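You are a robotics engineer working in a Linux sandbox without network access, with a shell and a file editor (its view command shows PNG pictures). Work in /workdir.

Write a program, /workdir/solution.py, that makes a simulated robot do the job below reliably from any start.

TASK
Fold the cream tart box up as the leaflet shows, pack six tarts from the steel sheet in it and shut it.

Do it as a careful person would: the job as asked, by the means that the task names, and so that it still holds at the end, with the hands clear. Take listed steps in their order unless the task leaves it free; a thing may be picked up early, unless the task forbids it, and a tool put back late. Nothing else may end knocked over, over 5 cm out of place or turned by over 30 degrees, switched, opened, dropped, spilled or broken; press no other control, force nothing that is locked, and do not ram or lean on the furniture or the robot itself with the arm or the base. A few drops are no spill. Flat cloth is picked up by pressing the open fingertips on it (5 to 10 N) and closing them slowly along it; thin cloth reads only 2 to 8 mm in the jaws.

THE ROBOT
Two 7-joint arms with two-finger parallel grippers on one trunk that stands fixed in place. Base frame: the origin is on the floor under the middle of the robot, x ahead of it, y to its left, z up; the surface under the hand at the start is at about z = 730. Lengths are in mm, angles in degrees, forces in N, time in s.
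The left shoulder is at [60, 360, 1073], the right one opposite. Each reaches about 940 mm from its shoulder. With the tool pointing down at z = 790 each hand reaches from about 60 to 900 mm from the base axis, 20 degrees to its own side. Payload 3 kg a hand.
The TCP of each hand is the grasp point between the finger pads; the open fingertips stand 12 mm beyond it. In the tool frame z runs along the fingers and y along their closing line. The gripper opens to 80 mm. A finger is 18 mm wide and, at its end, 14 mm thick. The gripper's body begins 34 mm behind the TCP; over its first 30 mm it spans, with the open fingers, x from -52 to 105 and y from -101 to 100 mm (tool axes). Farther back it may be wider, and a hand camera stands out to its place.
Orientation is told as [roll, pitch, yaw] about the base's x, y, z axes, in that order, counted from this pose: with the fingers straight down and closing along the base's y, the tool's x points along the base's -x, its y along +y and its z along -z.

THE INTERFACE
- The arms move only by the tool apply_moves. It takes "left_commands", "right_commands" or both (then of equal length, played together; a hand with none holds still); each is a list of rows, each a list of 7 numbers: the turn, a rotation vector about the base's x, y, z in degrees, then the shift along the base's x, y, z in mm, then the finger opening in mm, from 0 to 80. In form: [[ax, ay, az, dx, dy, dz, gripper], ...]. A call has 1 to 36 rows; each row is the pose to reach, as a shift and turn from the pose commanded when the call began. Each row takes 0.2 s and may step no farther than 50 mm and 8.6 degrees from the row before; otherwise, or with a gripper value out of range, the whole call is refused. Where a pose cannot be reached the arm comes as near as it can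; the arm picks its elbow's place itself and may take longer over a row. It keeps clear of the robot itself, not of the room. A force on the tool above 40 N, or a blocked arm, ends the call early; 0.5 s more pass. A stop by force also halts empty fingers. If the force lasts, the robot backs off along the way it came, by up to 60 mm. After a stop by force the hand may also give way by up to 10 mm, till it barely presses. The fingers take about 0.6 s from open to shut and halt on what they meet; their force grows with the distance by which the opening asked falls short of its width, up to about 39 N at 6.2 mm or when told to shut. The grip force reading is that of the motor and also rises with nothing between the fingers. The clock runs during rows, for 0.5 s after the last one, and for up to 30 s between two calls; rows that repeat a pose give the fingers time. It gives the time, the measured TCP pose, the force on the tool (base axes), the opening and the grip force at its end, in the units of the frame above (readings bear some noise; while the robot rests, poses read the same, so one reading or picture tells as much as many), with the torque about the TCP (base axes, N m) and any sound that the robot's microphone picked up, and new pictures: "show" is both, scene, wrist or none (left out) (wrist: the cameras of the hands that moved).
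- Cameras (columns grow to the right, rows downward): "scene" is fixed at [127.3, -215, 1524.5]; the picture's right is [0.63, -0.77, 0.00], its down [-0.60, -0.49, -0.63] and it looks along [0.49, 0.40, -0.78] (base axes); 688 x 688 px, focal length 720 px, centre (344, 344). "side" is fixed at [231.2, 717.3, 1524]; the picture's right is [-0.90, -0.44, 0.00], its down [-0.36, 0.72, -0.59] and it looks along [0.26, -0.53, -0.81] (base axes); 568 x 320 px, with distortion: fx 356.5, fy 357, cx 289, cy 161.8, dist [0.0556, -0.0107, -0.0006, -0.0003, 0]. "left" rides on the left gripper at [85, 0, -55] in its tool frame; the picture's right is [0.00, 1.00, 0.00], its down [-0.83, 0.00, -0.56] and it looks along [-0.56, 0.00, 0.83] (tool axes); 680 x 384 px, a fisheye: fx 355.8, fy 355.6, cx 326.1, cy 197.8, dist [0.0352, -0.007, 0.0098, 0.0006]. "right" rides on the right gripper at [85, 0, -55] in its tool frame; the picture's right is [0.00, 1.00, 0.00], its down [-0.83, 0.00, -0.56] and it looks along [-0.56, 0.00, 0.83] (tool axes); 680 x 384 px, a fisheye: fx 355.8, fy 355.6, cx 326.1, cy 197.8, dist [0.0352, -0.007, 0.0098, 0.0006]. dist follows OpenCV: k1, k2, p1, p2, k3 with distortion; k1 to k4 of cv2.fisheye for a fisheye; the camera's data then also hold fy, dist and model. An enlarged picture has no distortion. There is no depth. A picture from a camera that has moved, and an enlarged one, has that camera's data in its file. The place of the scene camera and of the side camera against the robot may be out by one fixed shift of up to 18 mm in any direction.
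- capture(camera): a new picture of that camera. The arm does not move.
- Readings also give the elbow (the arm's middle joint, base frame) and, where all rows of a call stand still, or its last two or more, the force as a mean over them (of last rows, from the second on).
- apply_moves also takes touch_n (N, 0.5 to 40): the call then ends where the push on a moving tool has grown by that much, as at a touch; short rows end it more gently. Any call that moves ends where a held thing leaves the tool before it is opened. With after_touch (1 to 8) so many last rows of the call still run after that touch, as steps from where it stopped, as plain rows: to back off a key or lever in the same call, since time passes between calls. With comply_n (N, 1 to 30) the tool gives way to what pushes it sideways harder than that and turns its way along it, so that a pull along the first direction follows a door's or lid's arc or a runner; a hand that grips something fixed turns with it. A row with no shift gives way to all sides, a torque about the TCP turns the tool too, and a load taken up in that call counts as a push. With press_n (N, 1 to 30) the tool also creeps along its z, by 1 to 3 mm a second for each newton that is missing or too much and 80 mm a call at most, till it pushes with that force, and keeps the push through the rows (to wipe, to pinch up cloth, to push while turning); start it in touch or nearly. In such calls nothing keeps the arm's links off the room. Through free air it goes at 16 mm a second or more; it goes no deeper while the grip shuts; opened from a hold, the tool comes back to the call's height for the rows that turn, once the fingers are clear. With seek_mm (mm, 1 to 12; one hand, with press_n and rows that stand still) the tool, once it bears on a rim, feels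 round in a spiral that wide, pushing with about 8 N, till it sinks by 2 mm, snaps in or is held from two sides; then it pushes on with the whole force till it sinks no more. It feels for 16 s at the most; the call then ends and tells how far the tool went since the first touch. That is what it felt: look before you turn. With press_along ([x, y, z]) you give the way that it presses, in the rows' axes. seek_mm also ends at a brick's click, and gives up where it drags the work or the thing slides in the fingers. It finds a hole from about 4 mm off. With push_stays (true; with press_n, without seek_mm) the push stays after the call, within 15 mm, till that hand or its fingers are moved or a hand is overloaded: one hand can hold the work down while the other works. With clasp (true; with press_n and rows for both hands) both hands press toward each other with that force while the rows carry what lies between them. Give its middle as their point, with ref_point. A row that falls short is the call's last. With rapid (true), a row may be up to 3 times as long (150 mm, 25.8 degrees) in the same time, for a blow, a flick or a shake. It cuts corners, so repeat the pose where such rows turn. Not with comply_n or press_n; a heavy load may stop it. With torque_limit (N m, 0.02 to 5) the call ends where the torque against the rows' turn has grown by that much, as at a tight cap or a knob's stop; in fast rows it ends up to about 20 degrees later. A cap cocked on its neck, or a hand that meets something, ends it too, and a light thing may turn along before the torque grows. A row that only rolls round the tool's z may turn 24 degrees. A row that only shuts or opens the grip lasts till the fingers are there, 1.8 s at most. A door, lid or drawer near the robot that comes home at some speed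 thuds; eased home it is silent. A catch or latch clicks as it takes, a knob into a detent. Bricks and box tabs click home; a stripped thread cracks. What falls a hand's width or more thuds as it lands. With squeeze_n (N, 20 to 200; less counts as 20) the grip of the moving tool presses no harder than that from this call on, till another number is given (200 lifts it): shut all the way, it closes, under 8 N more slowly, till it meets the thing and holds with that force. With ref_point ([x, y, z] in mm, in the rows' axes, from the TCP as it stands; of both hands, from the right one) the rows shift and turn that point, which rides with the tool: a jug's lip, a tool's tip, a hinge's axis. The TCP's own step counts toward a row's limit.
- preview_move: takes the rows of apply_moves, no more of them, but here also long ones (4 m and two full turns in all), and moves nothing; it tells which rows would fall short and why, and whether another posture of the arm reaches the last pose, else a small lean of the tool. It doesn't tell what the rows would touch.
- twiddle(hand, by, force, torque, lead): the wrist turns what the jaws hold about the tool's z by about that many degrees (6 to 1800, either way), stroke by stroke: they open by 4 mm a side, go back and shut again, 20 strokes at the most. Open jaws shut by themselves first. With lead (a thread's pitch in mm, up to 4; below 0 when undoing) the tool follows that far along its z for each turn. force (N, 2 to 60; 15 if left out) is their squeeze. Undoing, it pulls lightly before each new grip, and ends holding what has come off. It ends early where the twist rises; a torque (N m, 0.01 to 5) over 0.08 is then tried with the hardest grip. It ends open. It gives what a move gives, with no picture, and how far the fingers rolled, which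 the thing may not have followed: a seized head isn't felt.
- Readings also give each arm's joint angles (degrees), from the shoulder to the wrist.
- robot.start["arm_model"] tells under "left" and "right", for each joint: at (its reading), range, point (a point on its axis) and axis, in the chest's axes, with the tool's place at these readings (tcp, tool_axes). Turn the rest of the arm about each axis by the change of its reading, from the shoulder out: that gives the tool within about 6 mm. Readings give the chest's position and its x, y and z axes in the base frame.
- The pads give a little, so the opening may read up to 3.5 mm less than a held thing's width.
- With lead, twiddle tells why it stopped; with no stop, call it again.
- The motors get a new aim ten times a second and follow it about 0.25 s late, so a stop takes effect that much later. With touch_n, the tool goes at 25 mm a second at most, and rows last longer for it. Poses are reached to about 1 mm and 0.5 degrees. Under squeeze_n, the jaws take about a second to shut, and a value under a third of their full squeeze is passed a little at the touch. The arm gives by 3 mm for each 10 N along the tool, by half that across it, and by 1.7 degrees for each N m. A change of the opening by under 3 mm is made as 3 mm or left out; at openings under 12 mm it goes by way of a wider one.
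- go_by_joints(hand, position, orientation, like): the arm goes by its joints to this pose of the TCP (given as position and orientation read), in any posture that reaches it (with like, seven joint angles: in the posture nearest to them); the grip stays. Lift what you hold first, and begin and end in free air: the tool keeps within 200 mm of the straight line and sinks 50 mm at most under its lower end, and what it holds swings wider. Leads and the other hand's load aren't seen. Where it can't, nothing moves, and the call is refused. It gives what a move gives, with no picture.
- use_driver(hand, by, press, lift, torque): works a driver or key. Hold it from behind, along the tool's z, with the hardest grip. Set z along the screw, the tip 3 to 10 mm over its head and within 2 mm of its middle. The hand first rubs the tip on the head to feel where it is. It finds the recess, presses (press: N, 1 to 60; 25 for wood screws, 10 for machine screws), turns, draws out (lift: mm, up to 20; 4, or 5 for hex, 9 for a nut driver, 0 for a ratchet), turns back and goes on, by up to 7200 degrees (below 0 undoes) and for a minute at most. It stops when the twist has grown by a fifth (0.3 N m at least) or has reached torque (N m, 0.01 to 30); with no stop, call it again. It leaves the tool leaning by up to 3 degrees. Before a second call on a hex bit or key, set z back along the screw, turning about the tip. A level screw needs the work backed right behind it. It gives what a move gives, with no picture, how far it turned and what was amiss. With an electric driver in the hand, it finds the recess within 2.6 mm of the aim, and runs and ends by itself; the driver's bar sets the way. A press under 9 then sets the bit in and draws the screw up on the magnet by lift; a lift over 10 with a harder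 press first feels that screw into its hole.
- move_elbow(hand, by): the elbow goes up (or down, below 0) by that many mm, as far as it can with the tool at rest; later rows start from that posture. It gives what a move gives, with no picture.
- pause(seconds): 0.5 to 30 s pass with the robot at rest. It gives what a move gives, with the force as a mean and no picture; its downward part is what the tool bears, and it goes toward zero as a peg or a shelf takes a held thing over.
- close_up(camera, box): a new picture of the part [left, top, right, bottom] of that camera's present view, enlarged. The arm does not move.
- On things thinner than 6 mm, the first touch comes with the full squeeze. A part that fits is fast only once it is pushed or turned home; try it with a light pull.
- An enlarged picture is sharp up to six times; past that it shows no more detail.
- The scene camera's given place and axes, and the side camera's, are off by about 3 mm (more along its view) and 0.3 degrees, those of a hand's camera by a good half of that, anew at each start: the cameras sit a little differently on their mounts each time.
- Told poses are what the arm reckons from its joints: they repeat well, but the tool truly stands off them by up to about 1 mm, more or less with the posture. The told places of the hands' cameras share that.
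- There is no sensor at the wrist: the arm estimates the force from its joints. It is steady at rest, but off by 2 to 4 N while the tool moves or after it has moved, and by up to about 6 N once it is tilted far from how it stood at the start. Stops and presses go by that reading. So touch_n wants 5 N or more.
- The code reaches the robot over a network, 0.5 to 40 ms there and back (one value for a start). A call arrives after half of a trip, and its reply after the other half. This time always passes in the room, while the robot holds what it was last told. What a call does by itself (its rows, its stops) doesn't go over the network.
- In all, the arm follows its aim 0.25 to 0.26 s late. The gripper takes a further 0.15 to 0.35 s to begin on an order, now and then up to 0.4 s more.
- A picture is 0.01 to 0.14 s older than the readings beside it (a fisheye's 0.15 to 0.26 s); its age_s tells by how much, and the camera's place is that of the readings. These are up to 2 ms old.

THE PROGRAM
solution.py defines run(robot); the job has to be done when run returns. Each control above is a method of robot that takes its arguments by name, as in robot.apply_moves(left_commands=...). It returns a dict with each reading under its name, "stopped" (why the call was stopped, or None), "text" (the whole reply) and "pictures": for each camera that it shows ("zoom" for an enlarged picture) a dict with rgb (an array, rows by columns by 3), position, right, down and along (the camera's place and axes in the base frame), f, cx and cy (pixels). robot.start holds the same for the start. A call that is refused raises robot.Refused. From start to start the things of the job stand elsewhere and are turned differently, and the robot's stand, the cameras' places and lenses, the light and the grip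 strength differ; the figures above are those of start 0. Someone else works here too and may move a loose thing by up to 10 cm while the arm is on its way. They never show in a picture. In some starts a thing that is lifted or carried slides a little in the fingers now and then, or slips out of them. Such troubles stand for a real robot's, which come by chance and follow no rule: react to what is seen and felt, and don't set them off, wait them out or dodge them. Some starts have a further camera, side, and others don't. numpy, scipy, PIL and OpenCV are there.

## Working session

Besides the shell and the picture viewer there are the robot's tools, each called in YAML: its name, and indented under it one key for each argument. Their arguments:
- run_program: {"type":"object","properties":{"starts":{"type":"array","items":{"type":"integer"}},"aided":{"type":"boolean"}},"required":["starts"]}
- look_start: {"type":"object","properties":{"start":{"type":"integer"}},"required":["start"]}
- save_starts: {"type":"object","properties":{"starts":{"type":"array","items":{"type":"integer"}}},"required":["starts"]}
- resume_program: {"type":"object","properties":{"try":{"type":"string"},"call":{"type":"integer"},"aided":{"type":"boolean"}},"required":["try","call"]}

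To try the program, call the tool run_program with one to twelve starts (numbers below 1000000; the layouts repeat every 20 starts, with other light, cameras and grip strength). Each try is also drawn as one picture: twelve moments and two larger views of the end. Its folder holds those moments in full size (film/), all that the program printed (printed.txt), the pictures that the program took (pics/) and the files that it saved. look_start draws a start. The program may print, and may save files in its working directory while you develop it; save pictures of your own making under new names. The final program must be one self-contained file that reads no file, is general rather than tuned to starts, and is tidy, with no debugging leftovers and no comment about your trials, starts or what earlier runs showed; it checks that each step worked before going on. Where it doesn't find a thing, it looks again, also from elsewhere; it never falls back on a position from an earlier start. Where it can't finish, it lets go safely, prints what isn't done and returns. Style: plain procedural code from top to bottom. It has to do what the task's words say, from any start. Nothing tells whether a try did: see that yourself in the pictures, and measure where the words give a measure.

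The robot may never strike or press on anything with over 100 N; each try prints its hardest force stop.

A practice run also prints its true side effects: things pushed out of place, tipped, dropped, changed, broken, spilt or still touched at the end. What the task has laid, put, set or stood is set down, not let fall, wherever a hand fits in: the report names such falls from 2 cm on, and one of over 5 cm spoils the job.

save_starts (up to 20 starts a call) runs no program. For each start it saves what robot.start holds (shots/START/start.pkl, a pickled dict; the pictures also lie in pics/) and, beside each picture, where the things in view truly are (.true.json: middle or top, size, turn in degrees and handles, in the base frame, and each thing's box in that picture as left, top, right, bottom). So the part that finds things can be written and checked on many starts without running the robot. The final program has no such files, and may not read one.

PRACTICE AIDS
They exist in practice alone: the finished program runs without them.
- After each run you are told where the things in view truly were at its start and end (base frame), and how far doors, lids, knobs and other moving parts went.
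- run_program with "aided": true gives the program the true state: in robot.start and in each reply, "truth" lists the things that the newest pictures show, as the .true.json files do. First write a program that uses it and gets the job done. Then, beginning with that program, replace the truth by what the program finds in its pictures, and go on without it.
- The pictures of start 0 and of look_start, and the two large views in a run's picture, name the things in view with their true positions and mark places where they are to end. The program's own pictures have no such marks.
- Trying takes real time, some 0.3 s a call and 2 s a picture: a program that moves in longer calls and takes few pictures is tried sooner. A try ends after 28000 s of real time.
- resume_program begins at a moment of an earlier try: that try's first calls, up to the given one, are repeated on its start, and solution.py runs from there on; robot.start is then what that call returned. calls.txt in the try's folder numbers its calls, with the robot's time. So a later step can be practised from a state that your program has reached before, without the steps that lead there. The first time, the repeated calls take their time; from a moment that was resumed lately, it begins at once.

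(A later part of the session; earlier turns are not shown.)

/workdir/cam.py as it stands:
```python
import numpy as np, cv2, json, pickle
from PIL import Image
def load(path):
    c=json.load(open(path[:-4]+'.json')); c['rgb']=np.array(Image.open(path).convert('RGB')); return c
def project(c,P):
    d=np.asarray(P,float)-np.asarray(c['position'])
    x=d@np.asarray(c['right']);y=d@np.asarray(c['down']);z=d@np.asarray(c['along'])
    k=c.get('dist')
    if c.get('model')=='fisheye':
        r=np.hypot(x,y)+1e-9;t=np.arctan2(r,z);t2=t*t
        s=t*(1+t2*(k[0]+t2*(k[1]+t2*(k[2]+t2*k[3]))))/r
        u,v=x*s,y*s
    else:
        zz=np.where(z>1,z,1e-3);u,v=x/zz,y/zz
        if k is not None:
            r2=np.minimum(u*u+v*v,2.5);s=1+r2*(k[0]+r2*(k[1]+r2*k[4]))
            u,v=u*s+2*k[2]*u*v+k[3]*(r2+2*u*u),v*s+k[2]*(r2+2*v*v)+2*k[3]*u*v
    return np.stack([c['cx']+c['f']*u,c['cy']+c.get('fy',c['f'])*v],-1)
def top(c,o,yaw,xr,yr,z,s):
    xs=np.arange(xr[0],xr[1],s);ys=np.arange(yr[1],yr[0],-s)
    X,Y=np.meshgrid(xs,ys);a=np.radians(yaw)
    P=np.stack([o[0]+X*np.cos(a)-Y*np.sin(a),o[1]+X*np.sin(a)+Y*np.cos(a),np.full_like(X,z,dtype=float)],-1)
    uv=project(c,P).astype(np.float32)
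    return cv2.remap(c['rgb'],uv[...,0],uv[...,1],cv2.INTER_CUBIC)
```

```bash
cd /workdir; cat src/b_vision.py; cat src/z_dev.py dev.py mk.sh
```

```text
# ---------------------------------------------------------------- the box as hinged panels

def band(half_width, y0, y1):
    return [(-half_width, y0), (half_width, y0), (half_width, y1), (-half_width, y1)]


def blank_panels():
    """Each panel of the flat blank: its parent, a point of its crease, the way out from it, its outline."""
    panels = {
        'base': (None, (0, 0), X, band(91.5, -76.5, 76.5)),
        'front wall': ('base', (0, -76.5), -Y, band(92.8, -121.7, -76.5)),
        'wall top': ('front wall', (0, -121.7), -Y, band(88.5, -128.4, -121.7)),
        'inner wall': ('wall top', (0, -128.4), -Y, [(-88.5, -128.4), (88.5, -128.4), (85.7, -170.2), (-85.7, -170.2)]),
        'back wall': ('base', (0, 76.5), Y, band(91.5, 76.5, 121.5)),
        'lid': ('back wall', (0, 121.5), Y, band(87.5, 121.5, 264.5)),
        'tuck': ('lid', (0, 264.5), Y, [(-82.2, 264.5), (82.2, 264.5), (70.5, 301.2), (-70.5, 301.2)]),
    }
    for hand, s in SIDE.items():
        def mirrored(outline):
            return [(s * x, y) for x, y in outline]
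        side = hand + ' side'
        panels[side] = ('base', (s * 91.5, 0), s * X, mirrored([(91.5, -73.5), (136.4, -73.5), (136.4, 73.5), (91.5, 73.5)]))
        panels[hand + ' back ear'] = (side, (0, 73.5), Y, mirrored(
            [(94.8, 73.5), (134.4, 73.5), (134.4, 106), (124, 126.1), (94.8, 126.1)]))
        panels[hand + ' front ear'] = (side, (0, -73.5), -Y, mirrored(
            [(94.8, -73.5), (134.4, -73.5), (134.4, -111), (123.5, -130.6), (94.8, -130.6)]))
        panels[hand + ' wing'] = ('lid', (s * 86.6, 0), s * X, mirrored(
            [(86.6, 127), (98, 133), (108, 142), (117, 155), (123.7, 169), (123.7, 244), (86.6, 258.5)]))
        panels[hand + ' tab'] = ('inner wall', (0, -170.2), -Y, mirrored([(33, -170.2), (67, -170.2), (66, -173.1), (34, -173.1)]))
    return panels


PANELS = blank_panels()
SLABS = {name: np.array([(x, y, z) for z in (0, CARD) for x, y in panel[3]]) for name, panel in PANELS.items()}
PLACE = ['x', 'y', 'yaw']


def panel_frames(box):
    """For each panel, the turn and shift that take it from the flat blank into the base frame."""
    frames = {None: (rot(Z, box['yaw']), np.array([box['x'], box['y'], TABLE]))}
    for name, (parent, crease, out, _) in PANELS.items():
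        turn, shift = frames[parent]
        if box.get(name):
            pivot = np.array([*crease, CARD / 2])
            fold = rot([out[1], -out[0], 0], box[name])
            turn, shift = turn @ fold, shift + turn @ (pivot - fold @ pivot)
        frames[name] = turn, shift
    return frames


def panel_corners(box):
    frames = panel_frames(box)
    return {name: slab @ frames[name][0].T + frames[name][1] for name, slab in SLABS.items()}


# ---------------------------------------------------------------- pictures

FOCAL = 356.0
SIZE = (920, 520)
CENTRE = np.array(SIZE) / 2
CARD_WARMTH = 0.45


def straightened(picture):
    """A fisheye picture as a pinhole camera would take it, and where it has content."""
    u, v = np.meshgrid((np.arange(SIZE[0]) - CENTRE[0]) / FOCAL, (np.arange(SIZE[1]) - CENTRE[1]) / FOCAL)
    radius = np.hypot(u, v) + 1e-9
    angle = np.arctan(radius)
    scale = angle * np.polyval([*picture['dist'][3::-1], 1], angle ** 2) / radius
    column = (picture['cx'] + picture['f'] * u * scale).astype(np.float32)
    row = (picture['cy'] + picture['fy'] * v * scale).astype(np.float32)
    height, width = picture['rgb'].shape[:2]
    image = cv2.remap(picture['rgb'].astype(np.float32), column, row, cv2.INTER_LINEAR)
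    return image, (column > 1) & (row > 1) & (column < width - 2) & (row < height - 2)


def view_of(hand, picture):
    """A picture as warmth: 0 on the mat, about 0.6 on grey, 1 on card and over 2 on pastry."""
    image, seen = straightened(picture)
    red, _, blue = cv2.split(cv2.GaussianBlur(image, (0, 0), 0.7) + 3)
    ratio = np.log(red / blue)
    lit = np.sort(ratio[seen & (blue > 45)])
    bluest = lit[len(lit) // 50]
    level = float(np.median(lit[lit < bluest + 0.1]))
    if hand not in S['mat'] or level < S['mat'][hand] + 0.06:
        S['mat'][hand] = level
    level = S['mat'][hand]
    warmth = np.where(seen & (red + blue > 30), (ratio - level) / CARD_WARMTH, 0.6).astype(np.float32)
    return {'hand': hand, 'warmth': warmth, 'seen': seen, 'bright': red + blue,
            'blueness': blue - red * np.float32(np.exp(-level - CARD_WARMTH)),
            'mat': warmth < 0.3, 'card': (warmth > 0.85) & (warmth < 1.6),
            'position': np.array(picture['position'], float),
            'axes': np.array([picture['right'], picture['down'], picture['along']], float).T}


def snap(hand):
    return view_of(hand, S['robot'].capture(camera=hand)['pictures'][hand])


def camera(view, mount=None):
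    """Place and axes of a view's camera, corrected for how it sits on its mount."""
    mount = S['mount'][view['hand']] if mount is None else mount
    return (view['position'] + view['axes'] @ mount[:3],
            view['axes'] @ Rotation.from_rotvec(np.radians(mount[3:6])).as_matrix())


def project(place, points):
    local = (points - place[0]) @ place[1]
    return CENTRE + FOCAL * local[..., :2] / np.maximum(local[..., 2:], 15)


def sample(image, pixels, outside):
    pixels = np.clip(pixels, -9, 9999).astype(np.float32)
    return cv2.remap(image, pixels[..., 0], pixels[..., 1], cv2.INTER_LINEAR, borderValue=outside)


def filled(polygons, size):
    mask = np.zeros(size[::-1], np.uint8)
    for polygon in polygons:
        cv2.fillConvexPoly(mask, cv2.convexHull(np.round(polygon * 8).astype(np.int32)), 1, shift=3)
    return mask


# ---------------------------------------------------------------- fitting the box to pictures

def outline_points(view, box):
    """Points of the model's outer outline in a view: their panels, flat places, pixels and outward normals."""
    place = camera(view)
    pixels = {name: project(place, corners) for name, corners in panel_corners(box).items()}
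    covered = filled(pixels.values(), SIZE).astype(np.float32)
    frames = panel_frames(box)
    owners, flat, spots, normals = [], [], [], []
    for index, (name, corners) in enumerate(pixels.items()):
        hull = cv2.convexHull(corners.astype(np.float32), returnPoints=False)[:, 0]
        for i, j in zip(hull, np.roll(hull, -1)):
            along = corners[j] - corners[i]
            count = int(min(np.linalg.norm(along), 900) / 5)
            if count:
                points = SLABS[name][i] + (np.arange(count)[:, None] + 0.5) / count * (SLABS[name][j] - SLABS[name][i])
                normal = unit([along[1], -along[0]])
                owners += [index] * count
                flat.append(points)
                spots.append(project(place, points @ frames[name][0].T + frames[name][1]))
                normals += [normal * np.sign(normal @ (corners[i] - corners.mean(0)))] * count
    if not owners:
        return np.zeros(0, int), np.zeros((0, 3)), np.zeros((0, 2)), np.zeros((0, 2))
    flat, spots, normals = np.vstack(flat), np.vstack(spots), np.array(normals)
    beyond = spots[:, None] + normals[:, None] * np.array([2.0, 4.0, 6.0])[:, None]
    keep = (sample(covered, beyond, 1).max(1) < 0.5) & (sample(view['seen'].astype(np.float32), beyond, 0).min(1) > 0.9)
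    return np.array(owners)[keep], flat[keep], spots[keep], normals[keep]


def edge_matches(view, box, reach):
    """For each outline point, the nearest place along its normal where card gives way to mat."""
    owners, flat, spots, normals = outline_points(view, box)
    if not len(owners):
        return owners, flat, spots, normals
    steps = np.arange(-reach - 4, reach + 4.1, 0.5)
    pixels = spots[:, None] + normals[:, None] * steps[:, None]
    warmth, blueness = sample(view['warmth'], pixels, 0.6), sample(view['blueness'], pixels, 0)
    k = np.arange(8, len(steps) - 9)
    half = (blueness[:, k + 6] + blueness[:, k + 8]) / 4
    inside = np.maximum(warmth[:, k - 5], warmth[:, k - 8])
    crossing = ((blueness[:, k] < half) & (blueness[:, k + 1] >= half) & (inside > 0.8) & (inside < 1.7)
                & (warmth[:, k + 6] < 0.35) & (warmth[:, k + 8] < 0.3))
    best = np.where(crossing, abs(steps[k]), np.inf).argmin(1)
    rows = np.arange(len(best))
    low, high = blueness[rows, k[best]], blueness[rows, k[best] + 1]
    offset = steps[k[best]] + 0.5 * (half[rows, best] - low) / np.maximum(high - low, 1e-3)
    found = crossing[rows, best]
    return owners[found], flat[found], (spots + normals * offset[:, None])[found], normals[found]


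def edge_errors(box, views, matches, mounts):
    frames = panel_frames(box)
    turns = np.array([frames[name][0] for name in PANELS])
    shifts = np.array([frames[name][1] for name in PANELS])
    errors = []
    for view, (owners, flat, edges, normals) in zip(views, matches):
        mount = mounts[view['hand']]
        pixels = project(camera(view, mount), np.einsum('nij,nj->ni', turns[owners], flat) + shifts[owners])
        errors.append(((edges - pixels) * normals).sum(1) - mount[6])
    return np.concatenate(errors)


def fit(views, box, hinges=(), reaches=(16, 8, 4, 3)):
    """The box's place and the named hinge angles that suit the outlines best.

    Also gives the number of outline points that agree and how far the place may be off, in mm.
    """
    names = PLACE + list(hinges)
    first = np.array([box.get(name, 0.0) for name in names], float)
    leeway = np.array([15, 15, 8] + [12] * len(hinges), float)
    values = first
    for reach in reaches:
        matches = [edge_matches(view, {**box, **dict(zip(names, values))}, reach) for view in views]

        def misfit(v):
            return np.r_[edge_errors({**box, **dict(zip(names, v))}, views, matches, S['mount']), (v - first) / leeway]

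        result = least_squares(misfit, values, loss='cauchy', f_scale=reach / 4, max_nfev=12)
        values = result.x
    spread = np.sqrt(np.diag(np.linalg.pinv(result.jac.T @ result.jac)))
    agreeing = int((abs(result.fun[:-len(names)]) < 1.5).sum())
    return {**box, **dict(zip(names, values.tolist()))}, agreeing, float(np.linalg.norm(spread[:3] * [1, 1, 2.5]))


def calibrate(views, box):
    """Find the mounts of both hand cameras together with the place of the flat blank."""
    leeway = np.tile([2, 2, 2, 0.25, 0.25, 0.25, 1], 2)
    values = np.r_[[box[name] for name in PLACE], S['mount']['left'], S['mount']['right']]
    for reach in (8, 4, 3):
        matches = [edge_matches(view, box, reach) for view in views]

        def misfit(v):
            mounts = {'left': v[3:10], 'right': v[10:]}
            return np.r_[edge_errors(dict(zip(PLACE, v)), views, matches, mounts), 3 * v[3:] / leeway]

        values = least_squares(misfit, values, loss='soft_l1', f_scale=reach / 4, max_nfev=12).x
        box = dict(zip(PLACE, values.tolist()))
        S['mount'] = {'left': values[3:10], 'right': values[10:]}
    return box


# ---------------------------------------------------------------- the table from above

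CELL = 4.0
GRID = np.stack(np.meshgrid(np.arange(100, 1100, CELL), np.arange(-480, 1000, CELL), indexing='ij'), -1)


def from_above(view, key, places=GRID, height=0.0, outside=0.0):
    points = np.concatenate([places, np.full(places.shape[:-1] + (1,), TABLE + height)], -1)
    place = camera(view)
    ahead = (points - place[0]) @ place[1][:, 2] > 15
    return np.where(ahead, sample(view[key].astype(np.float32), project(place, points), outside), outside)


def correlate(image, kernel):
    return cv2.filter2D(image.astype(np.float32), -1, kernel.astype(np.float32), borderType=cv2.BORDER_CONSTANT)


def search(views, box, yaws):
    """The place where the box's shadow on the table covers most card and has most mat around it."""
    maps = [(from_above(view, 'card'), from_above(view, 'mat')) for view in views]
    best = (-np.inf, box)
    for yaw in yaws:
        corners = panel_corners({**box, 'yaw': yaw}).values()
        score = 0
        for view, (card, mat) in zip(views, maps):
            eye = camera(view)[0]
            shadows = [eye + (c - eye) * (eye[2] - TABLE) / np.maximum(eye[2] - c[:, 2:], 40) for c in corners]
            shape = filled([((s[:, :2] - [box['x'], box['y']]) / CELL + 90)[:, ::-1] for s in shadows], (181, 181))
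            ring = cv2.dilate(shape, np.ones((7, 7), np.uint8)) - shape
            score = score + correlate(card, shape - 3.0 * ring) + correlate(mat, 3.0 * ring - 2.0 * shape)
        if score.max() > best[0]:
            x, y = GRID[np.unravel_index(score.argmax(), score.shape)]
            best = score.max(), {**box, 'x': x, 'y': y, 'yaw': float(yaw)}
    return best[1]


def contradiction(views, box):
    """The share of the model's outline that the pictures clearly show to be elsewhere."""
    wrong = right = 0
    for view in views:
        _, _, spots, normals = outline_points(view, box)
        if len(spots):
            inner, outer = sample(view['warmth'], spots[:, None] + normals[:, None] * [[-4], [4]], 0.6).T
            wrong += ((inner < 0.3) | ((outer > 0.95) & (outer < 1.5))).sum()
            right += ((inner > 0.8) & (outer < 0.3)).sum()
    return wrong / max(wrong + right, 1)


def scan_hinges(views, box, choices):
    """Of several sets of hinge angles, the first that covers about as much card and as little mat as any."""
    worth = [view['card'] - 2.0 * view['mat'] for view in views]
    scores = []
    for choice in choices:
        corners = panel_corners({**box, **choice}).values()
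        scores.append(sum((filled([project(camera(view), c) for c in corners], SIZE) * w).sum()
                          for view, w in zip(views, worth)))
    return {**box, **choices[int(np.argmax(np.array(scores) > max(scores) - 150))]}


def find_tarts(view, height):
    """The middles of the round pastry tops in a view, taken to lie at this height over the table."""
    origin = view['position'][:2] - 400
    places = origin + np.stack(np.meshgrid(np.arange(800.0), np.arange(800.0), indexing='ij'), -1)
    warmth = from_above(view, 'warmth', places, height)
    pastry = cv2.morphologyEx((warmth > 1.75).astype(np.uint8), cv2.MORPH_CLOSE, np.ones((3, 3), np.uint8))
    tarts = []
    for contour in cv2.findContours(pastry, cv2.RETR_EXTERNAL, cv2.CHAIN_APPROX_NONE)[0]:
        (column, row), radius = cv2.minEnclosingCircle(contour)
        moments = cv2.moments(contour)
        if 16 < radius < 27 and moments['m00'] > 0.72 * np.pi * radius ** 2:
            tarts.append(origin + [moments['m01'] / moments['m00'], moments['m10'] / moments['m00']])
    return tarts


def read_table(views):
    """Find the table's near edge, the wall to the left and the leaflet's foot from where the mat shows."""
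    mat = np.max([from_above(view, 'mat') for view in views], 0) > 0.9
    mat = cv2.morphologyEx(mat.astype(np.uint8), cv2.MORPH_OPEN, np.ones((3, 3), np.uint8)) > 0
    columns, rows = mat.sum(0) > 25, mat.sum(1) > 25
    if not columns.any() or not rows.any():
        raise Trouble('the mat is not in view')
    S['edge'] = np.percentile(GRID[mat.argmax(0)[columns], 0, 0], 25) - CELL / 2
    S['wall'] = np.percentile(GRID[0, -1 - mat[:, ::-1].argmax(1)[rows], 1], 90)
    blank = filled([((c[:, :2] - GRID[0, 0]) / CELL)[:, ::-1] for c in panel_corners(S['box']).values()], mat.shape[::-1])
    known = cv2.dilate(blank, np.ones((3, 3), np.uint8)) > 0
    known |= sheet_distance(np.dstack([GRID, np.full(mat.shape, TABLE)])) < 4
    seen = np.max([from_above(view, 'seen') for view in views], 0) > 0.9
    evidence = np.where(mat | known, 1.0, -1.0 * seen) * (GRID[..., 0] > S['edge'] + 150)
    offsets = (np.indices((141, 141)).transpose(1, 2, 0) - 70) * CELL
    best = -np.inf
    for yaw in np.arange(-40, 41, 2.0):
        depth, across = offsets @ [cos(yaw), sin(yaw)], abs(offsets @ [-sin(yaw), cos(yaw)])
        stand = (depth > 0) & (depth < 40) & (across < 210)
        around = (depth > -40) & (depth < 40) & (across < 250) & ~stand
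        score = correlate(evidence, around - 1.5 * stand)
        if score.max() > best:
            best = score.max()
            S['leaflet'] = (*GRID[np.unravel_index(score.argmax(), score.shape)], yaw)


# ---- development harness
import json, time, traceback
np.set_printoptions(precision=1, suppress=True, linewidth=200)
RESUME = None
LAST = 99
D = {'T': {}, 'n': 0, 'tarts': [], 'fmax': 0}
TN = {'lid flap': 'tuck'}
def log(*a):
    with open('log.txt', 'a') as f: print('%4d %5.0f' % (D['n'], S['reply'].get('time', 0)), *a, file=f)
def note(r):
    ts = r.get('truth') or []
    for t in ts:
        n = t['name'].replace('cream tart box ', '')
        n = n.replace('left', 'R').replace('right', 'left').replace('R', 'right').replace('lid wing', 'wing'); n = TN.get(n, n)
        D['T'][n] = t
    if any(t['name'] == 'tart' for t in ts): D['tarts'] = [t['centre'] for t in ts if t['name'] == 'tart']
class Spy:
    def __init__(s, r): s.r = r; s.start = r.start; s.Refused = r.Refused
    def __getattr__(s, k):
        def f(**kw):
            r = getattr(s.r, k)(**kw); D['n'] += 1; note(r)
            if k == 'apply_moves':
                ls = [l[:150] for l in r['text'].split('\n') if 'short by' in l or 'sound' in l or 'heard' in l]
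                if ls or r['stopped']: log('   !!', (r['stopped'] or '')[:150], ls)
                with open('moves.txt', 'a') as o:
                    print(D['n'], '%.1f' % r['time'], [x.name for x in traceback.extract_stack() if x.name not in ('f', 'w', 'move_both', 'move', 'work')][-1], end=' ', file=o)
                    if 'box' in S:
                        keep = S['reply']; S['reply'] = r
                        for h in HANDS:
                            p, A = measured(h); print(h[0].upper() + ('*' if h + '_commands' in kw else ''), to_box(p + A @ TIP), 'F', box_force(h), 'g%.1f/%.1f' % (r[h + '_finger_gap'], r[h + '_finger_force']), 'q3 %.0f' % r[h + '_joint angles'][2], end=' | ', file=o)
                        S['reply'] = keep
                    print(file=o)
            return r
        return f
def short(n): return ''.join(w[0] for w in n.split()) if ' ' in n else n
def boxstr(b): return '(%.1f %.1f %.1f) ' % (b['x'], b['y'], b['yaw']) + ' '.join('%s=%.0f' % (short(k), v) for k, v in b.items() if k not in PLACE and abs(v) > 0.5)
def truthstr():
    t = D['T'].get('cream tart box')
    if not t: return ''
    return 'TRUE (%d %d %d t%d) ' % (*t['centre'][:2], t['yaw'], t['tilt']) + ' '.join('%s=%.0f' % (short(k), v['now']) for k, v in D['T'].items() if abs(v.get('now', 0)) > 0.5)
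def wrap(name, before=None, after=None):
    g = globals()[name]
    def w(*a, **k):
        if before: before(*a, **k)
        r = g(*a, **k)
        if after: after(r, *a, **k)
        return r
    w.__name__ = name; globals()[name] = w
wrap('fit', after=lambda r, *a, **k: D.update(fit=r))
wrap('contradiction', after=lambda r, views, box: log('     fit', boxstr({k: box[k] for k in PLACE}), 'n %d spread %.2f contra %.2f' % (D['fit'][1], D['fit'][2], r)))
wrap('locate', after=lambda r, *a, **k: log('  located', 'moved %.1f' % r, boxstr(S['box']), '|', truthstr()))
wrap('survey', after=lambda r: log('  survey', boxstr(S['box']), truthstr(), 'edge', S['edge'], 'wall', S['wall'], 'leaflet', np.array(S['leaflet']), np.array(S['sheet'][0]), np.array(S['sheet'][1]), S['mount']))
wrap('slide', before=lambda g: log('  slide to', g))
wrap('carry', before=lambda g, h: log('  carry to', g))
wrap('make_room', after=lambda r, st, *a: log('  room %.0f' % work_margin(st, [box_place()])[0]))
wrap('roll_front', after=lambda r: log('  thickness', r))
wrap('look_at_tarts', after=lambda r: log('  tarts in', [to_box([*t, 730])[:2].round().tolist() for t in r[0]], 'out', [t.round().tolist() for t in r[1]], 'TRUE', D['tarts']))
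_print = print
def print(*a, **k):
    if 'file' not in k: log('PRINT', *[str(x)[:200] for x in a])
    _print(*a, **k)
_steps = steps
def plain(v):
    if isinstance(v, dict): return {k: plain(x) for k, x in v.items()}
    if isinstance(v, (list, tuple, np.ndarray)): return [plain(x) for x in v]
    return v.item() if isinstance(v, np.generic) else v
def steps():
    for i, st in enumerate(_steps()):
        if (RESUME and i < RESUME['step']) or i > LAST: continue
        log('STEP', i, st[0].__name__, st[1]['name'] if len(st) > 1 and isinstance(st[1], dict) else '')
        with open('state.jsonl', 'a') as f: _print(json.dumps({'step': i, 'call': D['n'], 'S': plain({k: v for k, v in S.items() if k not in ('robot', 'reply', 'aim')})}), file=f)
        yield st
_begin = begin
def begin(robot):
    robot = Spy(robot); note(robot.start)
    if not RESUME: return _begin(robot)
    S.update(RESUME['S']); D['n'] = RESUME['call']; S.update(robot=robot, reply=robot.start, chest=np.array(S['chest']))
    for k in ('mount', 'shoulder'): S[k] = {h: np.array(v) for h, v in S[k].items()}
    S['aim'] = {h: measured(h) + (min(80, robot.start[h + '_finger_gap']),) for h in HANDS}
#!/usr/bin/env python3
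"""dev.py [last] | dev.py RUN STEP [last]: build solution.py with the harness"""
import sys,glob,json,py_compile
s=''.join(open(f).read() for f in sorted(glob.glob('/workdir/src/[a-g]_*.py')))+open('/workdir/src/z_dev.py').read()
a=sys.argv[1:]
if len(a)>=2:
    d=glob.glob('/workdir/runs/'+a[0]+'*')[0]
    st=[j for j in map(json.loads,open(d+'/state.jsonl')) if j['step']==int(a[1])][0]
    s=s.replace('RESUME = None','RESUME = '+repr(st)); print(d.split('/')[-1],'call',st['call']); a=a[2:]
if a: s=s.replace('LAST = 99','LAST = '+a[0])
open('/workdir/solution.py','w').write(s); py_compile.compile('/workdir/solution.py',doraise=True)
#!/bin/bash
cat "$@" > solution.py; python3 -m py_compile solution.py
```

```bash
cd /workdir; cat src/t_guard.py; cat t7.py t6.py off.py; ls runs | tail -5; ls runs/065*
```

```text
def run(robot):
    import re,json
    begin(robot)
    def preview(W):
        args={}
        for h,P in W.items():
            p0,r0,_=S['aim'][h]
            args[h+'_commands']=[np.r_[Rotation.from_matrix(R@r0.T).as_rotvec(degrees=True),p-p0,g].tolist() for p,R,g in P]
        t=robot.preview_move(**args)['text']
        m=re.findall(r'(left|right) hand would fall short.*?\(row (\d+): (.*?); short',t)
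        return sorted((int(r),h,w) for h,r,w in m)
    go({'left':above(480,330,290,-120),'right':above(440,-50,290,60)},270)
    for h in HANDS: right_posture(h)
    st={}
    for p in SIDES+WINGS:
        for a in (60,100,p['top']): st['%s %d'%(p['name'],a)]={p['hand']:under_flap(p,a),OTHER[p['hand']]:p['pin']}
    for n,pin in (('72,195,14',pin_at(72,195,X,14)),('64,107',pin_at(64,107,X)),('64,170',pin_at(64,170,X)),('72,140,14',pin_at(72,140,X,14)),('20,250,Y',pin_at(20,250,Y))):
        for a in (50,90): st['rbe %s %d'%(n,a)]={'right':behind_ear(EARS[0],a),'left':pin}
    out=[]
    for name,s in st.items():
        line=[]
        wing='wing' in name
        for c in ((410,200),(440,130),(500,240),(540,160)) if not wing else ((520,160),(560,280),(640,240)):
            ys=np.arange(100,31,-2.) if wing else np.arange(74,5,-2.)
            W={h:[world(q,dict(x=c[0],y=c[1],yaw=y)) for y in ys] for h,q in s.items()}
            W={h:[raised(P[0],100)]+P for h,P in W.items()}
            m=preview(W)
            if m:
                y=ys[max(0,m[0][0]-2)]; why='' if 'other arm' in m[0][2] else '('+m[0][2][-18:]+')'
                mm=arms_margin(s['left'],s['right'],np.array([[*c,y]]))[0]
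                line.append('%d%s:%+.0f%s'%(y,m[0][1][0],mm,why)); out.append((name,c,y,why,m[0][0]))
            else: line.append('ok')
        print(name,*line)
    json.dump(out,open('guard.json','w'))
exec(open('off.py').read())
import pickle
st=pickle.load(open('shots/5/start.pkl','rb')); reset(); S['arms']=st['arm_model']; S['chest']=np.array(st['chest position'])
def fk(h,q):
    m=S['arms'][h]; P=np.array(list(m['point'])+[m['tcp']],float); A=np.array(m['axis'],float)
    for i in range(7):
        R=rot(A[i],q[i]-m['at'][i]); P[i+1:]=(P[i+1:]-P[i])@R.T+P[i]; A[i+1:]=A[i+1:]@R.T
    return P+S['chest'],A
print(S['arms']['left']['range'],S['arms']['right']['range'])
for h,q in (('left',[17,24,-2,153,10,3,-140]),('right',[74,32,-13,130,-5,5,35])):
    P,A=fk(h,q); print(h,P[3:].round(),A[5]); p,R=arm_points(h,q); low,high=np.array(S['arms'][h]['range'],float).T
    for q5 in (-60,-35,0,35,60):
        r=least_squares(lambda j:np.r_[arm_points(h,j)[0]-p,300*Rotation.from_matrix(arm_points(h,j)[1]@R.T).as_rotvec(),j[4]-q5],q,bounds=(low,high)).x
        P,A=fk(h,r); print('  ',r.round(),'elbow',P[3].round(),'j6',P[5].round(),'j7',P[6].round())
exec(open('off.py').read())
import pickle
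L=pickle.load(open('layouts.pkl','rb'))
def why(st,p):
    P=p[None]; c=[('box',box_margin(P)[0])]
    for i,s in enumerate(st):
        c+=[(f'{h[0]}{i}',hand_margin(h,q,P)[0]) for h,q in s.items()]
        if len(s)==2: c.append((f'arms{i}',arms_margin(s['left'],s['right'],P)[0]))
    return ' '.join('%s:%.0f'%kv for kv in sorted(c,key=lambda kv:kv[1])[:3])
for s,l in L.items():
    reset(); S.update(l); S['sheet top']=26; S['wall']=max(S['wall'],650); print(s,'edge',S['edge'],'leaflet',np.array(S['leaflet']),box_place())
    walls=[flap_stances(p) for p in SIDES]+[ear_stances(p) for p in EARS]+[front_stances()]
    lid=back_stances()+pack_stances()+shut_stances()
    J=[(p['name'],walls[i],sum(walls[i+1:],[]),WALL_YAWS,{p['name']:80}) for i,p in enumerate(SIDES+EARS)]+[('front',walls[6],[],WALL_YAWS,LOCKED_FRONT)]
    J+=[(p['name'],flap_stances(p),flap_stances(WINGS[1]),WING_YAWS,{p['name']:90}) for p in WINGS]+[('tuck',flap_stances(TUCK),lid,LID_YAWS,{'tuck':65}),('back',back_stances(),lid,LID_YAWS,{'back wall':35}),('pack',pack_stances(),lid,LID_YAWS,{}),('shut',shut_stances(),[],LID_YAWS,{})]
    for name,st,later,yaws,upd in J:
        if name=='shut': S['sheet top']=10
        t=time.time(); goal,best=best_place(st,later,yaws); room=work_margin(st,[box_place()])[0]
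        if not(room>=min(best-5,4) and yaws[0]-6<S['box']['yaw']<yaws[1]+6):
            S['box']={**S['box'],**dict(zip(PLACE,goal))}; print('   %-16s room %.0f -> %s %.0f %.1fs  %s'%(name,room,goal,best,time.time()-t,why(st,goal)))
        elif room<4: print('   %-16s stays %.0f'%(name,room))
        S['box']={**S['box'],**upd}
import glob,json,time,sys,os
import numpy as np
from PIL import Image
from cam import load
np.set_printoptions(precision=2,suppress=True,linewidth=220)
for f in sorted(glob.glob('/workdir/src/[a-g]_*.py')): exec(compile(open(f).read(),f,'exec'))
def reset():
    S.clear(); S.update(mat={},mount={h:np.zeros(7) for h in HANDS},shoulder={'left':np.array([60,360,1073.]),'right':np.array([60,-360,1073.])})
def views_in(d):
    out=[]
    for f in sorted(glob.glob(d+'/pics/*.png'),key=lambda f:int(os.path.basename(f).split('_')[0])):
        h=os.path.basename(f)[:-4].split('_')[1]
        if h in HANDS:
            c=load(f); v=view_of(h,c); v['file']=f; v['pic']=c; out.append(v)
    return out
def draw(v,box,reach=4):
    im=straightened(v['pic'])[0].astype(np.uint8).copy()
    for p in outline_points(v,box)[2]: cv2.circle(im,tuple(int(round(x)) for x in p),1,(255,0,0),-1)
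    for p in edge_matches(v,box,reach)[2]: cv2.circle(im,tuple(int(round(x)) for x in p),1,(0,255,0),-1)
    return im
def sheet(ims,cols,name='pics/m.png',scale=1):
    ims=[cv2.resize(i,None,fx=scale,fy=scale,interpolation=cv2.INTER_AREA) for i in ims]
    ims+=[ims[0]*0]*(-len(ims)%cols)
    Image.fromarray(np.vstack([np.hstack(ims[i:i+cols]) for i in range(0,len(ims),cols)])).save(name)
065_start20
065_start25
065_start26
066_start25
067_start25
runs/065_start20:
calls.txt
film
film.png
log.txt
moves.txt
pics
printed.txt
solution.py
state.jsonl

runs/065_start25:
calls.txt
film
film.png
log.txt
moves.txt
pics
printed.txt
solution.py
state.jsonl

runs/065_start26:
calls.txt
film
film.png
log.txt
moves.txt
pics
printed.txt
solution.py
state.jsonl
```

```bash
cd /workdir; cut -c1-220 runs/065_start26/log.txt | grep -v '     fit'; sed -n 1,60p runs/065_start26/moves.txt | cut -c1-200
```

```text
   0     0 STEP 0 survey 
  12    16   survey (494.9 251.8 2.3)  TRUE (495 252 2 t0)  edge 338.0 wall 784.0 leaflet [752. 228.  -2.] [573.  -65.6] [ 73.9 146.7] {'left': array([ 0.1,  0.7, -1.3, -0. ,  0.2, -0.1,  0. ]), 'right': array([ 0.6, -0.
  12    16 STEP 1 do_flap right side
  12    16   slide to [495. 227.  49.]
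  24    37   located moved 21.7 (495.4 232.2 44.0)  | TRUE (494 232 44 t0) 
  24    37   room 12
  44    91   located moved 3.4 (497.3 233.9 44.5) rs=8 | TRUE (497 233 44 t0) rs=9
  44    91   room 12
  64   145   located moved 1.8 (498.6 234.4 44.7) rs=78 | TRUE (498 234 45 t0) rs=79
  64   145 STEP 2 do_flap left side
  64   145   room 5
  84   200   located moved 1.0 (498.4 235.3 44.8) rs=78 ls=80 | TRUE (498 234 45 t0) ls=80 lfe=-1 lbe=-1 rs=79
  84   200 STEP 3 do_ear right back ear
  84   200   carry to [501. 221.  55.]
  97   220   located moved 2.0 (502.7 221.2 55.2) rs=78 ls=80 | TRUE (502 221 55 t0) ls=80 lfe=-1 lbe=-1 rs=79
  97   220   room 20
 105   229    !!  ['right hand out of reach, approached as far as the arm can: row 11 (row 11: the arm would meet the other arm; short by 7.0 mm and 4.0 degrees)']
 105   232 PRINT Trouble: a hand fell short of its aim
 106   232    !!  ['right hand out of reach, approached as far as the arm can: row 11 (row 11: the arm would meet the other arm; short by 10.0 mm and 0.0 degrees)']
 106   236 PRINT On letting go: a hand fell short of its aim
 107   236    !!  ['right hand out of reach, approached as far as the arm can: row 6 (row 6: the arm would meet the other arm; short by 7.0 mm and 0.0 degrees)']
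 108   238    !!  ['right hand out of reach, approached as far as the arm can: row 1 (row 1: the arm would meet the other arm; short by 28.0 mm and 0.0 degrees)']
 115   256   located moved 15.8 (517.1 220.8 56.6) rs=78 ls=80 rbe=82 | TRUE (517 220 56 t0) ls=80 lfe=-1 lbe=-1 rbe=50 rs=78
 115   256   room 24
 123   266    !!  ['right hand out of reach, approached as far as the arm can: row 11 (row 11: the arm would meet the other arm; short by 8.0 mm and 5.0 degrees)']
 123   268 PRINT Trouble: a hand fell short of its aim
 128   276   located moved 12.6 (528.0 217.1 58.4) rs=78 ls=80 rbe=82 | TRUE (528 217 58 t0) ls=80 lfe=-1 lbe=-1 rbe=52 rs=75
 128   276   room 28
 136   286    !!  ['right hand out of reach, approached as far as the arm can: row 11 (row 11: the arm would meet the other arm; short by 8.0 mm and 5.0 degrees)']
 136   288 PRINT Trouble: a hand fell short of its aim
 141   295   located moved 12.0 (538.3 212.9 60.2) rs=78 ls=80 rbe=82 | TRUE (538 213 60 t0) ls=80 lfe=-1 lbe=-1 rbe=52 rs=75
 141   295   room 21
 149   304    !!  ['right hand out of reach, approached as far as the arm can: row 11 (row 11: the arm would meet the other arm; short by 8.0 mm and 5.0 degrees)']
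 149   307 PRINT Trouble: a hand fell short of its aim
 153   313   located moved 13.4 (549.8 210.8 62.3) rs=78 ls=80 rbe=82 | TRUE (550 210 62 t0) ls=80 lfe=-1 lbe=-1 rbe=53 rs=74
 153   313   room 10
 161   322    !!  ['right hand out of reach, approached as far as the arm can: row 11 (row 11: the arm would meet the other arm; short by 8.0 mm and 5.0 degrees)']
 161   325 PRINT Trouble: a hand fell short of its aim
 165   331   located moved 10.8 (559.3 208.1 64.0) rs=78 ls=80 rbe=82 | TRUE (559 207 64 t0) ls=80 lfe=-1 lbe=-1 rbe=53 rs=75
 166   333 PRINT Not done: the right back ear is not folded in
1 3.9 go 
6 10.7 go L* [  7.5 199.1 279.2] F [ 0.2 -1.1  0.4] g80.0/0.0 q3 -2 | R* [ -3.1 -70.7 279.9] F [0.3 0.5 0.8] g80.0/0.1 q3 12 | 
10 15.5 go L* [-65.1 192.2 280.2] F [ 0.9 -0.7 -0.7] g80.0/0.1 q3 8 | R* [-75.6 -87.2 280.2] F [1.5 1.2 1. ] g80.0/0.1 q3 -4 | 
13 21.2 go L* [118.1 100.7  73.2] F [-1.  -0.5 -0.6] g0.0/24.4 q3 10 | R* [-117.8 -103.5   73. ] F [1.6 0.9 1.2] g0.0/21.0 q3 -5 | 
16 22.9 slide L* [117.8  99.6   6.8] F [ 0.6  0.6 -0.8] g0.0/24.4 q3 7 | R* [-118.5 -101.9    7.2] F [0.6 0.3 0.4] g0.0/21.1 q3 -4 | 
17 24.2 slide L* [117.8  99.5   3.3] F [-2.1  0.9  5.9] g0.0/23.9 q3 7 | R* [-118.6 -102.2    3.5] F [-0.9 -0.6  6.4] g0.0/20.9 q3 -4 | 
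18 29.8 slide L* [  7.9 129.7   3. ] F [4.1 0.5 7.3] g0.0/23.9 q3 -1 | R* [  -6.9 -180.8    3.5] F [-2.4  1.8  8.5] g0.0/20.6 q3 4 | 
19 31.1 slide L* [117.6 100.5  82. ] F [ 0.1  0.2 -0.5] g0.0/23.8 q3 -2 | R* [-118.2 -102.6   82. ] F [ 0.4 -1.  -1. ] g0.0/21.7 q3 5 | 
20 34.6 go L* [100.3 146.9 280.1] F [-0.1 -0.3  0. ] g80.0/0.0 q3 -9 | R* [-102.9  -30.6  279.8] F [0.8 0.  1.1] g80.0/0.1 q3 15 | 
25 40.1 go L* [62.1 39.6 74.9] F [ 0.3 -1.4 -0.8] g80.0/0.0 q3 1 | R* [-150.3  -23.9   74.6] F [ 1.6 -0.6  1.8] g60.0/0.1 q3 -2 | 
28 41.8 press_down L* [62.1 40.1  6.4] F [ 0.7  2.1 -0.3] g80.0/0.1 q3 1 | R [-150.3  -23.9   74.7] F [ 1.6 -0.5  1.9] g60.0/0.1 q3 -2 | 
29 43.3 press_down L* [62.1 40.   2.9] F [-2.1  5.5 17.5] g79.8/0.0 q3 1 | R [-150.7  -23.8   74.9] F [ 1.6 -0.5  1.9] g60.0/0.1 q3 -2 | 
30 44.2 press_down L* [62.2 39.9  2.8] F [-3.2  6.9 22.9] g79.8/0.1 q3 1 | R [-150.7  -23.7   75. ] F [ 1.6 -0.6  1.8] g60.0/0.0 q3 -2 | 
31 45.7 skim_height L [62.2 39.8  2.8] F [-3.2  6.7 23.2] g79.8/0.2 q3 1 | R* [-150.4  -25.     2.6] F [1.2 1.2 1.5] g60.0/0.0 q3 -1 | 
32 47.7 skim_height L [62.3 39.7  2.8] F [-2.8  6.3 22.4] g79.8/0.0 q3 1 | R* [-150.5  -25.3    0.5] F [0.4 0.4 4.8] g60.0/0.0 q3 -1 | 
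33 48.8 skim_height L [62.3 39.7  2.8] F [-2.7  6.2 22.5] g79.8/0.1 q3 1 | R* [-150.9  -24.9    1.6] F [0.7 0.6 0.8] g60.0/0.0 q3 -1 | 
34 50.7 fold_flap L [66.3 39.4  2.9] F [ 6.1  1.6 18.3] g79.8/0.1 q3 0 | R* [-141.8  -26.6    0.8] F [-14.3  -2.7   6.8] g59.7/0.0 q3 -1 | 
35 53.8 fold_flap L [67.6 39.5  2.8] F [11.5  1.8 17.2] g80.0/0.1 q3 0 | R* [-131.   -26.8   24.9] F [-16.8  -3.3   7.5] g59.8/0.0 q3 -4 | 
36 56.5 fold_flap L [66.6 38.8  3.1] F [ 7.6  0.4 18.7] g80.0/0.1 q3 0 | R* [-150.4  -25.2    5.2] F [2.2 1.1 2.2] g60.0/0.0 q3 -4 | 
37 62.1 fold_flap L [66.2 38.8  3.1] F [ 6.4  0.2 19.3] g80.0/0.1 q3 0 | R* [-74.2 -25.2  24.5] F [ 1.3 -1.   2.1] g60.0/0.1 q3 -4 | 
39 85.3 fold_flap L [65.4 38.4  2.8] F [ 4.7 -0.3 19.5] g80.0/0.1 q3 0 | R* [-126.9  -25.6   75.8] F [1.6 0.2 1.9] g60.0/0.0 q3 -1 | 
40 86.6 lift_off L* [62.4 40.3  6.4] F [-0.5 -1.1 -0.4] g80.0/0.1 q3 1 | R [-126.4  -25.7   75.5] F [1.8 0.1 1.7] g60.0/0.1 q3 -1 | 
41 87.9 lift_off L* [61.8 40.9 82.5] F [-1.2 -1.1 -0.9] g80.0/0.0 q3 3 | R [-126.3  -25.6   75.4] F [1.6 0.  1.5] g60.0/0.1 q3 -1 | 
42 91.0 go L* [ 94.1 155.4 279.8] F [-0.5  0.2 -1.2] g80.0/0.0 q3 0 | R* [-93.5 -39.7 280. ] F [0.8 1.1 0.3] g80.0/0.1 q3 5 | 
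45 94.5 go L* [62.4 39.9 74.8] F [-1.5 -0.8  0.1] g80.0/0.0 q3 3 | R* [-150.6  -25.3   75.1] F [1.3 0.7 1.7] g60.0/0.1 q3 -1 | 
48 96.2 press_down L* [61.5 40.1  6.3] F [ 0.6 -0.6  1.6] g80.0/0.0 q3 2 | R [-150.7  -25.2   75.3] F [1.  1.1 1.7] g60.0/0.1 q3 -1 | 
49 97.7 press_down L* [62.1 39.9  3. ] F [-4.1  2.2 17.3] g79.9/0.1 q3 1 | R [-151.   -25.    75.4] F [0.7 0.9 1.7] g60.0/0.2 q3 -1 | 
50 98.6 press_down L* [62.2 39.9  2.9] F [-5.6  4.3 25.6] g79.9/0.1 q3 1 | R [-151.1  -24.6   75.4] F [0.7 0.9 1.7] g60.0/0.1 q3 -1 | 
51 100.1 skim_height L [62.2 39.8  2.9] F [-5.6  4.1 26. ] g79.9/0.0 q3 1 | R* [-150.4  -24.9    3.5] F [ 0.8 -0.1  1.2] g60.0/0.2 q3 -1 | 
52 102.0 skim_height L [62.3 39.8  2.9] F [-4.8  3.9 24.8] g79.9/0.0 q3 1 | R* [-150.8  -24.5    0.6] F [-1.7 -0.4  6. ] g60.0/0.0 q3 -0 | 
53 103.2 skim_height L [62.4 39.7  2.9] F [-5.2  3.7 25.2] g79.9/0.1 q3 1 | R* [-151.   -24.3    1.8] F [0.8 0.4 0.9] g60.0/0.1 q3 -1 | 
54 105.1 fold_flap L [65.2 39.2  2.8] F [ 3.7  3.6 23.1] g79.9/0.1 q3 0 | R* [-141.7  -26.1    0.9] F [-14.9  -3.5   5.6] g60.1/0.9 q3 -1 | 
55 108.2 fold_flap L [65.6 39.2  2.8] F [ 4.5  3.3 22.9] g79.9/0.1 q3 0 | R* [-127.3  -25.9   24. ] F [-6.3 -1.4  2.6] g60.0/0.1 q3 -5 | 
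56 110.9 fold_flap L [65.6 39.2  2.8] F [ 4.4  3.  22.5] g79.9/0.0 q3 0 | R* [-150.   -24.7    5.2] F [0.1 0.8 0.3] g60.0/0.1 q3 -5 | 
57 116.5 fold_flap L [65.6 39.1  2.8] F [ 4.1  3.  23.2] g79.9/0.1 q3 0 | R* [-73.8 -24.5  26.5] F [-0.3  0.6  5.7] g60.0/0.0 q3 -4 | 
59 139.6 fold_flap L [65.4 38.9  2.8] F [ 3.2  2.4 24.1] g80.0/0.1 q3 0 | R* [-126.   -25.    75.7] F [0.3 0.1 1.4] g60.0/0.0 q3 -2 | 
60 140.9 lift_off L* [62.1 40.1  7.3] F [ 1.4 -1.8 -0.5] g80.0/0.0 q3 1 | R [-125.9  -25.    75.6] F [0.8 0.  0.9] g60.0/0.1 q3 -2 | 
61 142.2 lift_off L* [61.4 40.9 83.2] F [ 0.5 -1.3 -2. ] g80.0/0.1 q3 3 | R [-125.7  -25.    75.6] F [0.9 0.1 1. ] g60.0/0.0 q3 -2 | 
62 145.4 go L* [ 93.9 154.2 280.3] F [-1.2 -0.4 -1. ] g80.0/0.1 q3 0 | R* [-94.2 -38.6 280.4] F [0.6 0.  1.4] g80.0/0.1 q3 4 | 
65 148.8 go L* [150.6  25.1  75.1] F [ 0.1 -0.7 -0.6] g60.0/0.0 q3 1 | R* [-62.  -39.3  74.2] F [ 1.3 -0.1  1.7] g80.0/0.0 q3 -3 | 
68 150.5 press_down L [150.5  25.1  75.2] F [-0.1 -0.6 -0.4] g60.0/0.1 q3 1 | R* [-61.7 -40.5   7. ] F [1.6 0.4 1.7] g80.0/0.1 q3 -2 | 
69 152.0 press_down L [150.4  25.2  75.4] F [-0.1 -0.8 -0.5] g60.0/0.0 q3 1 | R* [-61.2 -40.6   3.3] F [-3.2 -0.8 14.5] g80.0/0.2 q3 -2 | 
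70 153.1 press_down L [150.2  25.3  75.6] F [ 0.  -0.7 -0.5] g60.0/0.1 q3 1 | R* [-59.7 -40.4   3. ] F [-8.1 -1.3 26.3] g80.0/0.0 q3 -2 | 
71 154.6 skim_height L* [150.8  24.5   3. ] F [-1.3  0.2 -0.7] g60.0/0.1 q3 0 | R [-59.5 -40.4   3. ] F [-7.7 -1.2 26.6] g80.0/0.0 q3 -2 | 
72 156.6 skim_height L* [150.9  24.3   0.2] F [-0.8  0.6  2.5] g60.0/0.3 q3 -0 | R [-59.4 -40.4   3. ] F [-6.9 -1.  25.9] g80.0/0.0 q3 -2 | 
73 157.7 skim_height L* [150.6  24.4   0.6] F [-0.8 -0.4 -0.9] g60.0/0.0 q3 0 | R [-59.3 -40.4   3. ] F [-6.9 -1.2 25.9] g80.0/0.1 q3 -2 | 
74 159.6 fold_flap L* [144.9  26.3   2.7] F [15.6  3.3 -0.3] g60.1/0.5 q3 -0 | R [-59.5 -40.2   3. ] F [-8.4 -1.2 26.6] g80.0/0.0 q3 -2 | 
75 162.7 fold_flap L* [133.2  26.2  28.1] F [14.2  3.5  6. ] g60.0/0.1 q3 10 | R [-60.  -40.3   3. ] F [-9.3 -1.5 26.7] g80.0/0.1 q3 -2 | 
76 165.4 fold_flap L* [150.2  25.1   5.4] F [-2.2  0.3  0.4] g60.0/0.0 q3 9 | R [-59.5 -40.3   3. ] F [-7.7 -1.2 26.4] g80.0/0.1 q3 -2 | 
77 171.0 fold_flap L* [75.8 24.3 26.4] F [ 2.5 -0.3  3.5] g60.0/0.3 q3 13 | R [-59.4 -40.3   3. ] F [-7.2 -1.  25.8] g80.0/0.1 q3 -2 | 
79 194.2 fold_flap L* [126.6  25.   75.4] F [0.2 0.8 0.1] g60.0/0.0 q3 3 | R [-59.  -40.    3.1] F [-4.4 -1.2 24.8] g80.0/0.1 q3 -2 | 
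80 195.7 lift_off L [127.1  24.8  74.9] F [ 0.5  0.9 -0.4] g60.0/0.0 q3 3 | R* [-62.2 -40.5   7.5] F [ 0.9 -0.5  0.9] g80.0/0.1 q3 -2 | 
81 197.0 lift_off L [127.1  24.8  74.9] F [1.  0.6 0. ] g60.0/0.0 q3 3 | R* [-62.4 -40.4  82.9] F [ 0.5 -0.5  0.8] g80.0/0.0 q3 -3 | 
82 200.1 go L* [ 95.8 153.7 279.7] F [-0.6 -1.1 -1.5] g80.0/0.1 q3 1 | R* [-94.8 -38.5 280.4] F [ 0.7 -0.4  1.2] g80.0/0.1 q3 4 | 
85 203.6 go L [ 95.5 152.8 279.7] F [-1.  -1.  -1.9] g80.0/0.1 q3 1 | R* [-341.6 -232.1  290.2] F [1.4 0.  0.9] g80.0/0.1 q3 -9 | 
87 207.7 go L* [92.  19.6 74.8] F [-0.   0.7 -0.6] g35.8/0.0 q3 10 | R [-341.5 -232.2  290.2] F [ 1.5 -0.3  1. ] g80.0/0.0 q3 -2 | 
90 209.2 pinch_side L* [91.7 20.1 17.1] F [-0.1  0.5 -0.6] g35.8/0.1 q3 7 | R [-341.7 -232.1  290.2] F [ 2.1 -1.1  0.6] g80.0/0.1 q3 -2 | 
91 211.7 pinch_side L* [91.6 19.9 16.9] F [-0.1  1.  -0.5] g2.8/31.3 q3 7 | R [-341.6 -232.1  290.2] F [ 2.1 -0.8  0.6] g80.0/0.0 q3 -2 | 
92 213.0 carry L* [78.9 23.8 17.8] F [-1.8 -1.1 -1.7] g2.8/31.3 q3 6 | R [-341.6 -232.1  290.2] F [ 2.1 -1.3  0.7] g80.0/0.0 q3 -2 | 
93 215.8 release_side L* [92.  20.8 90.1] F [-1.1  0.2 -0.2] g35.8/0.0 q3 9 | R [-366.9 -157.9  290.2] F [ 2.4 -1.3  1.2] g80.0/0.1 q3 -2 | 
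```

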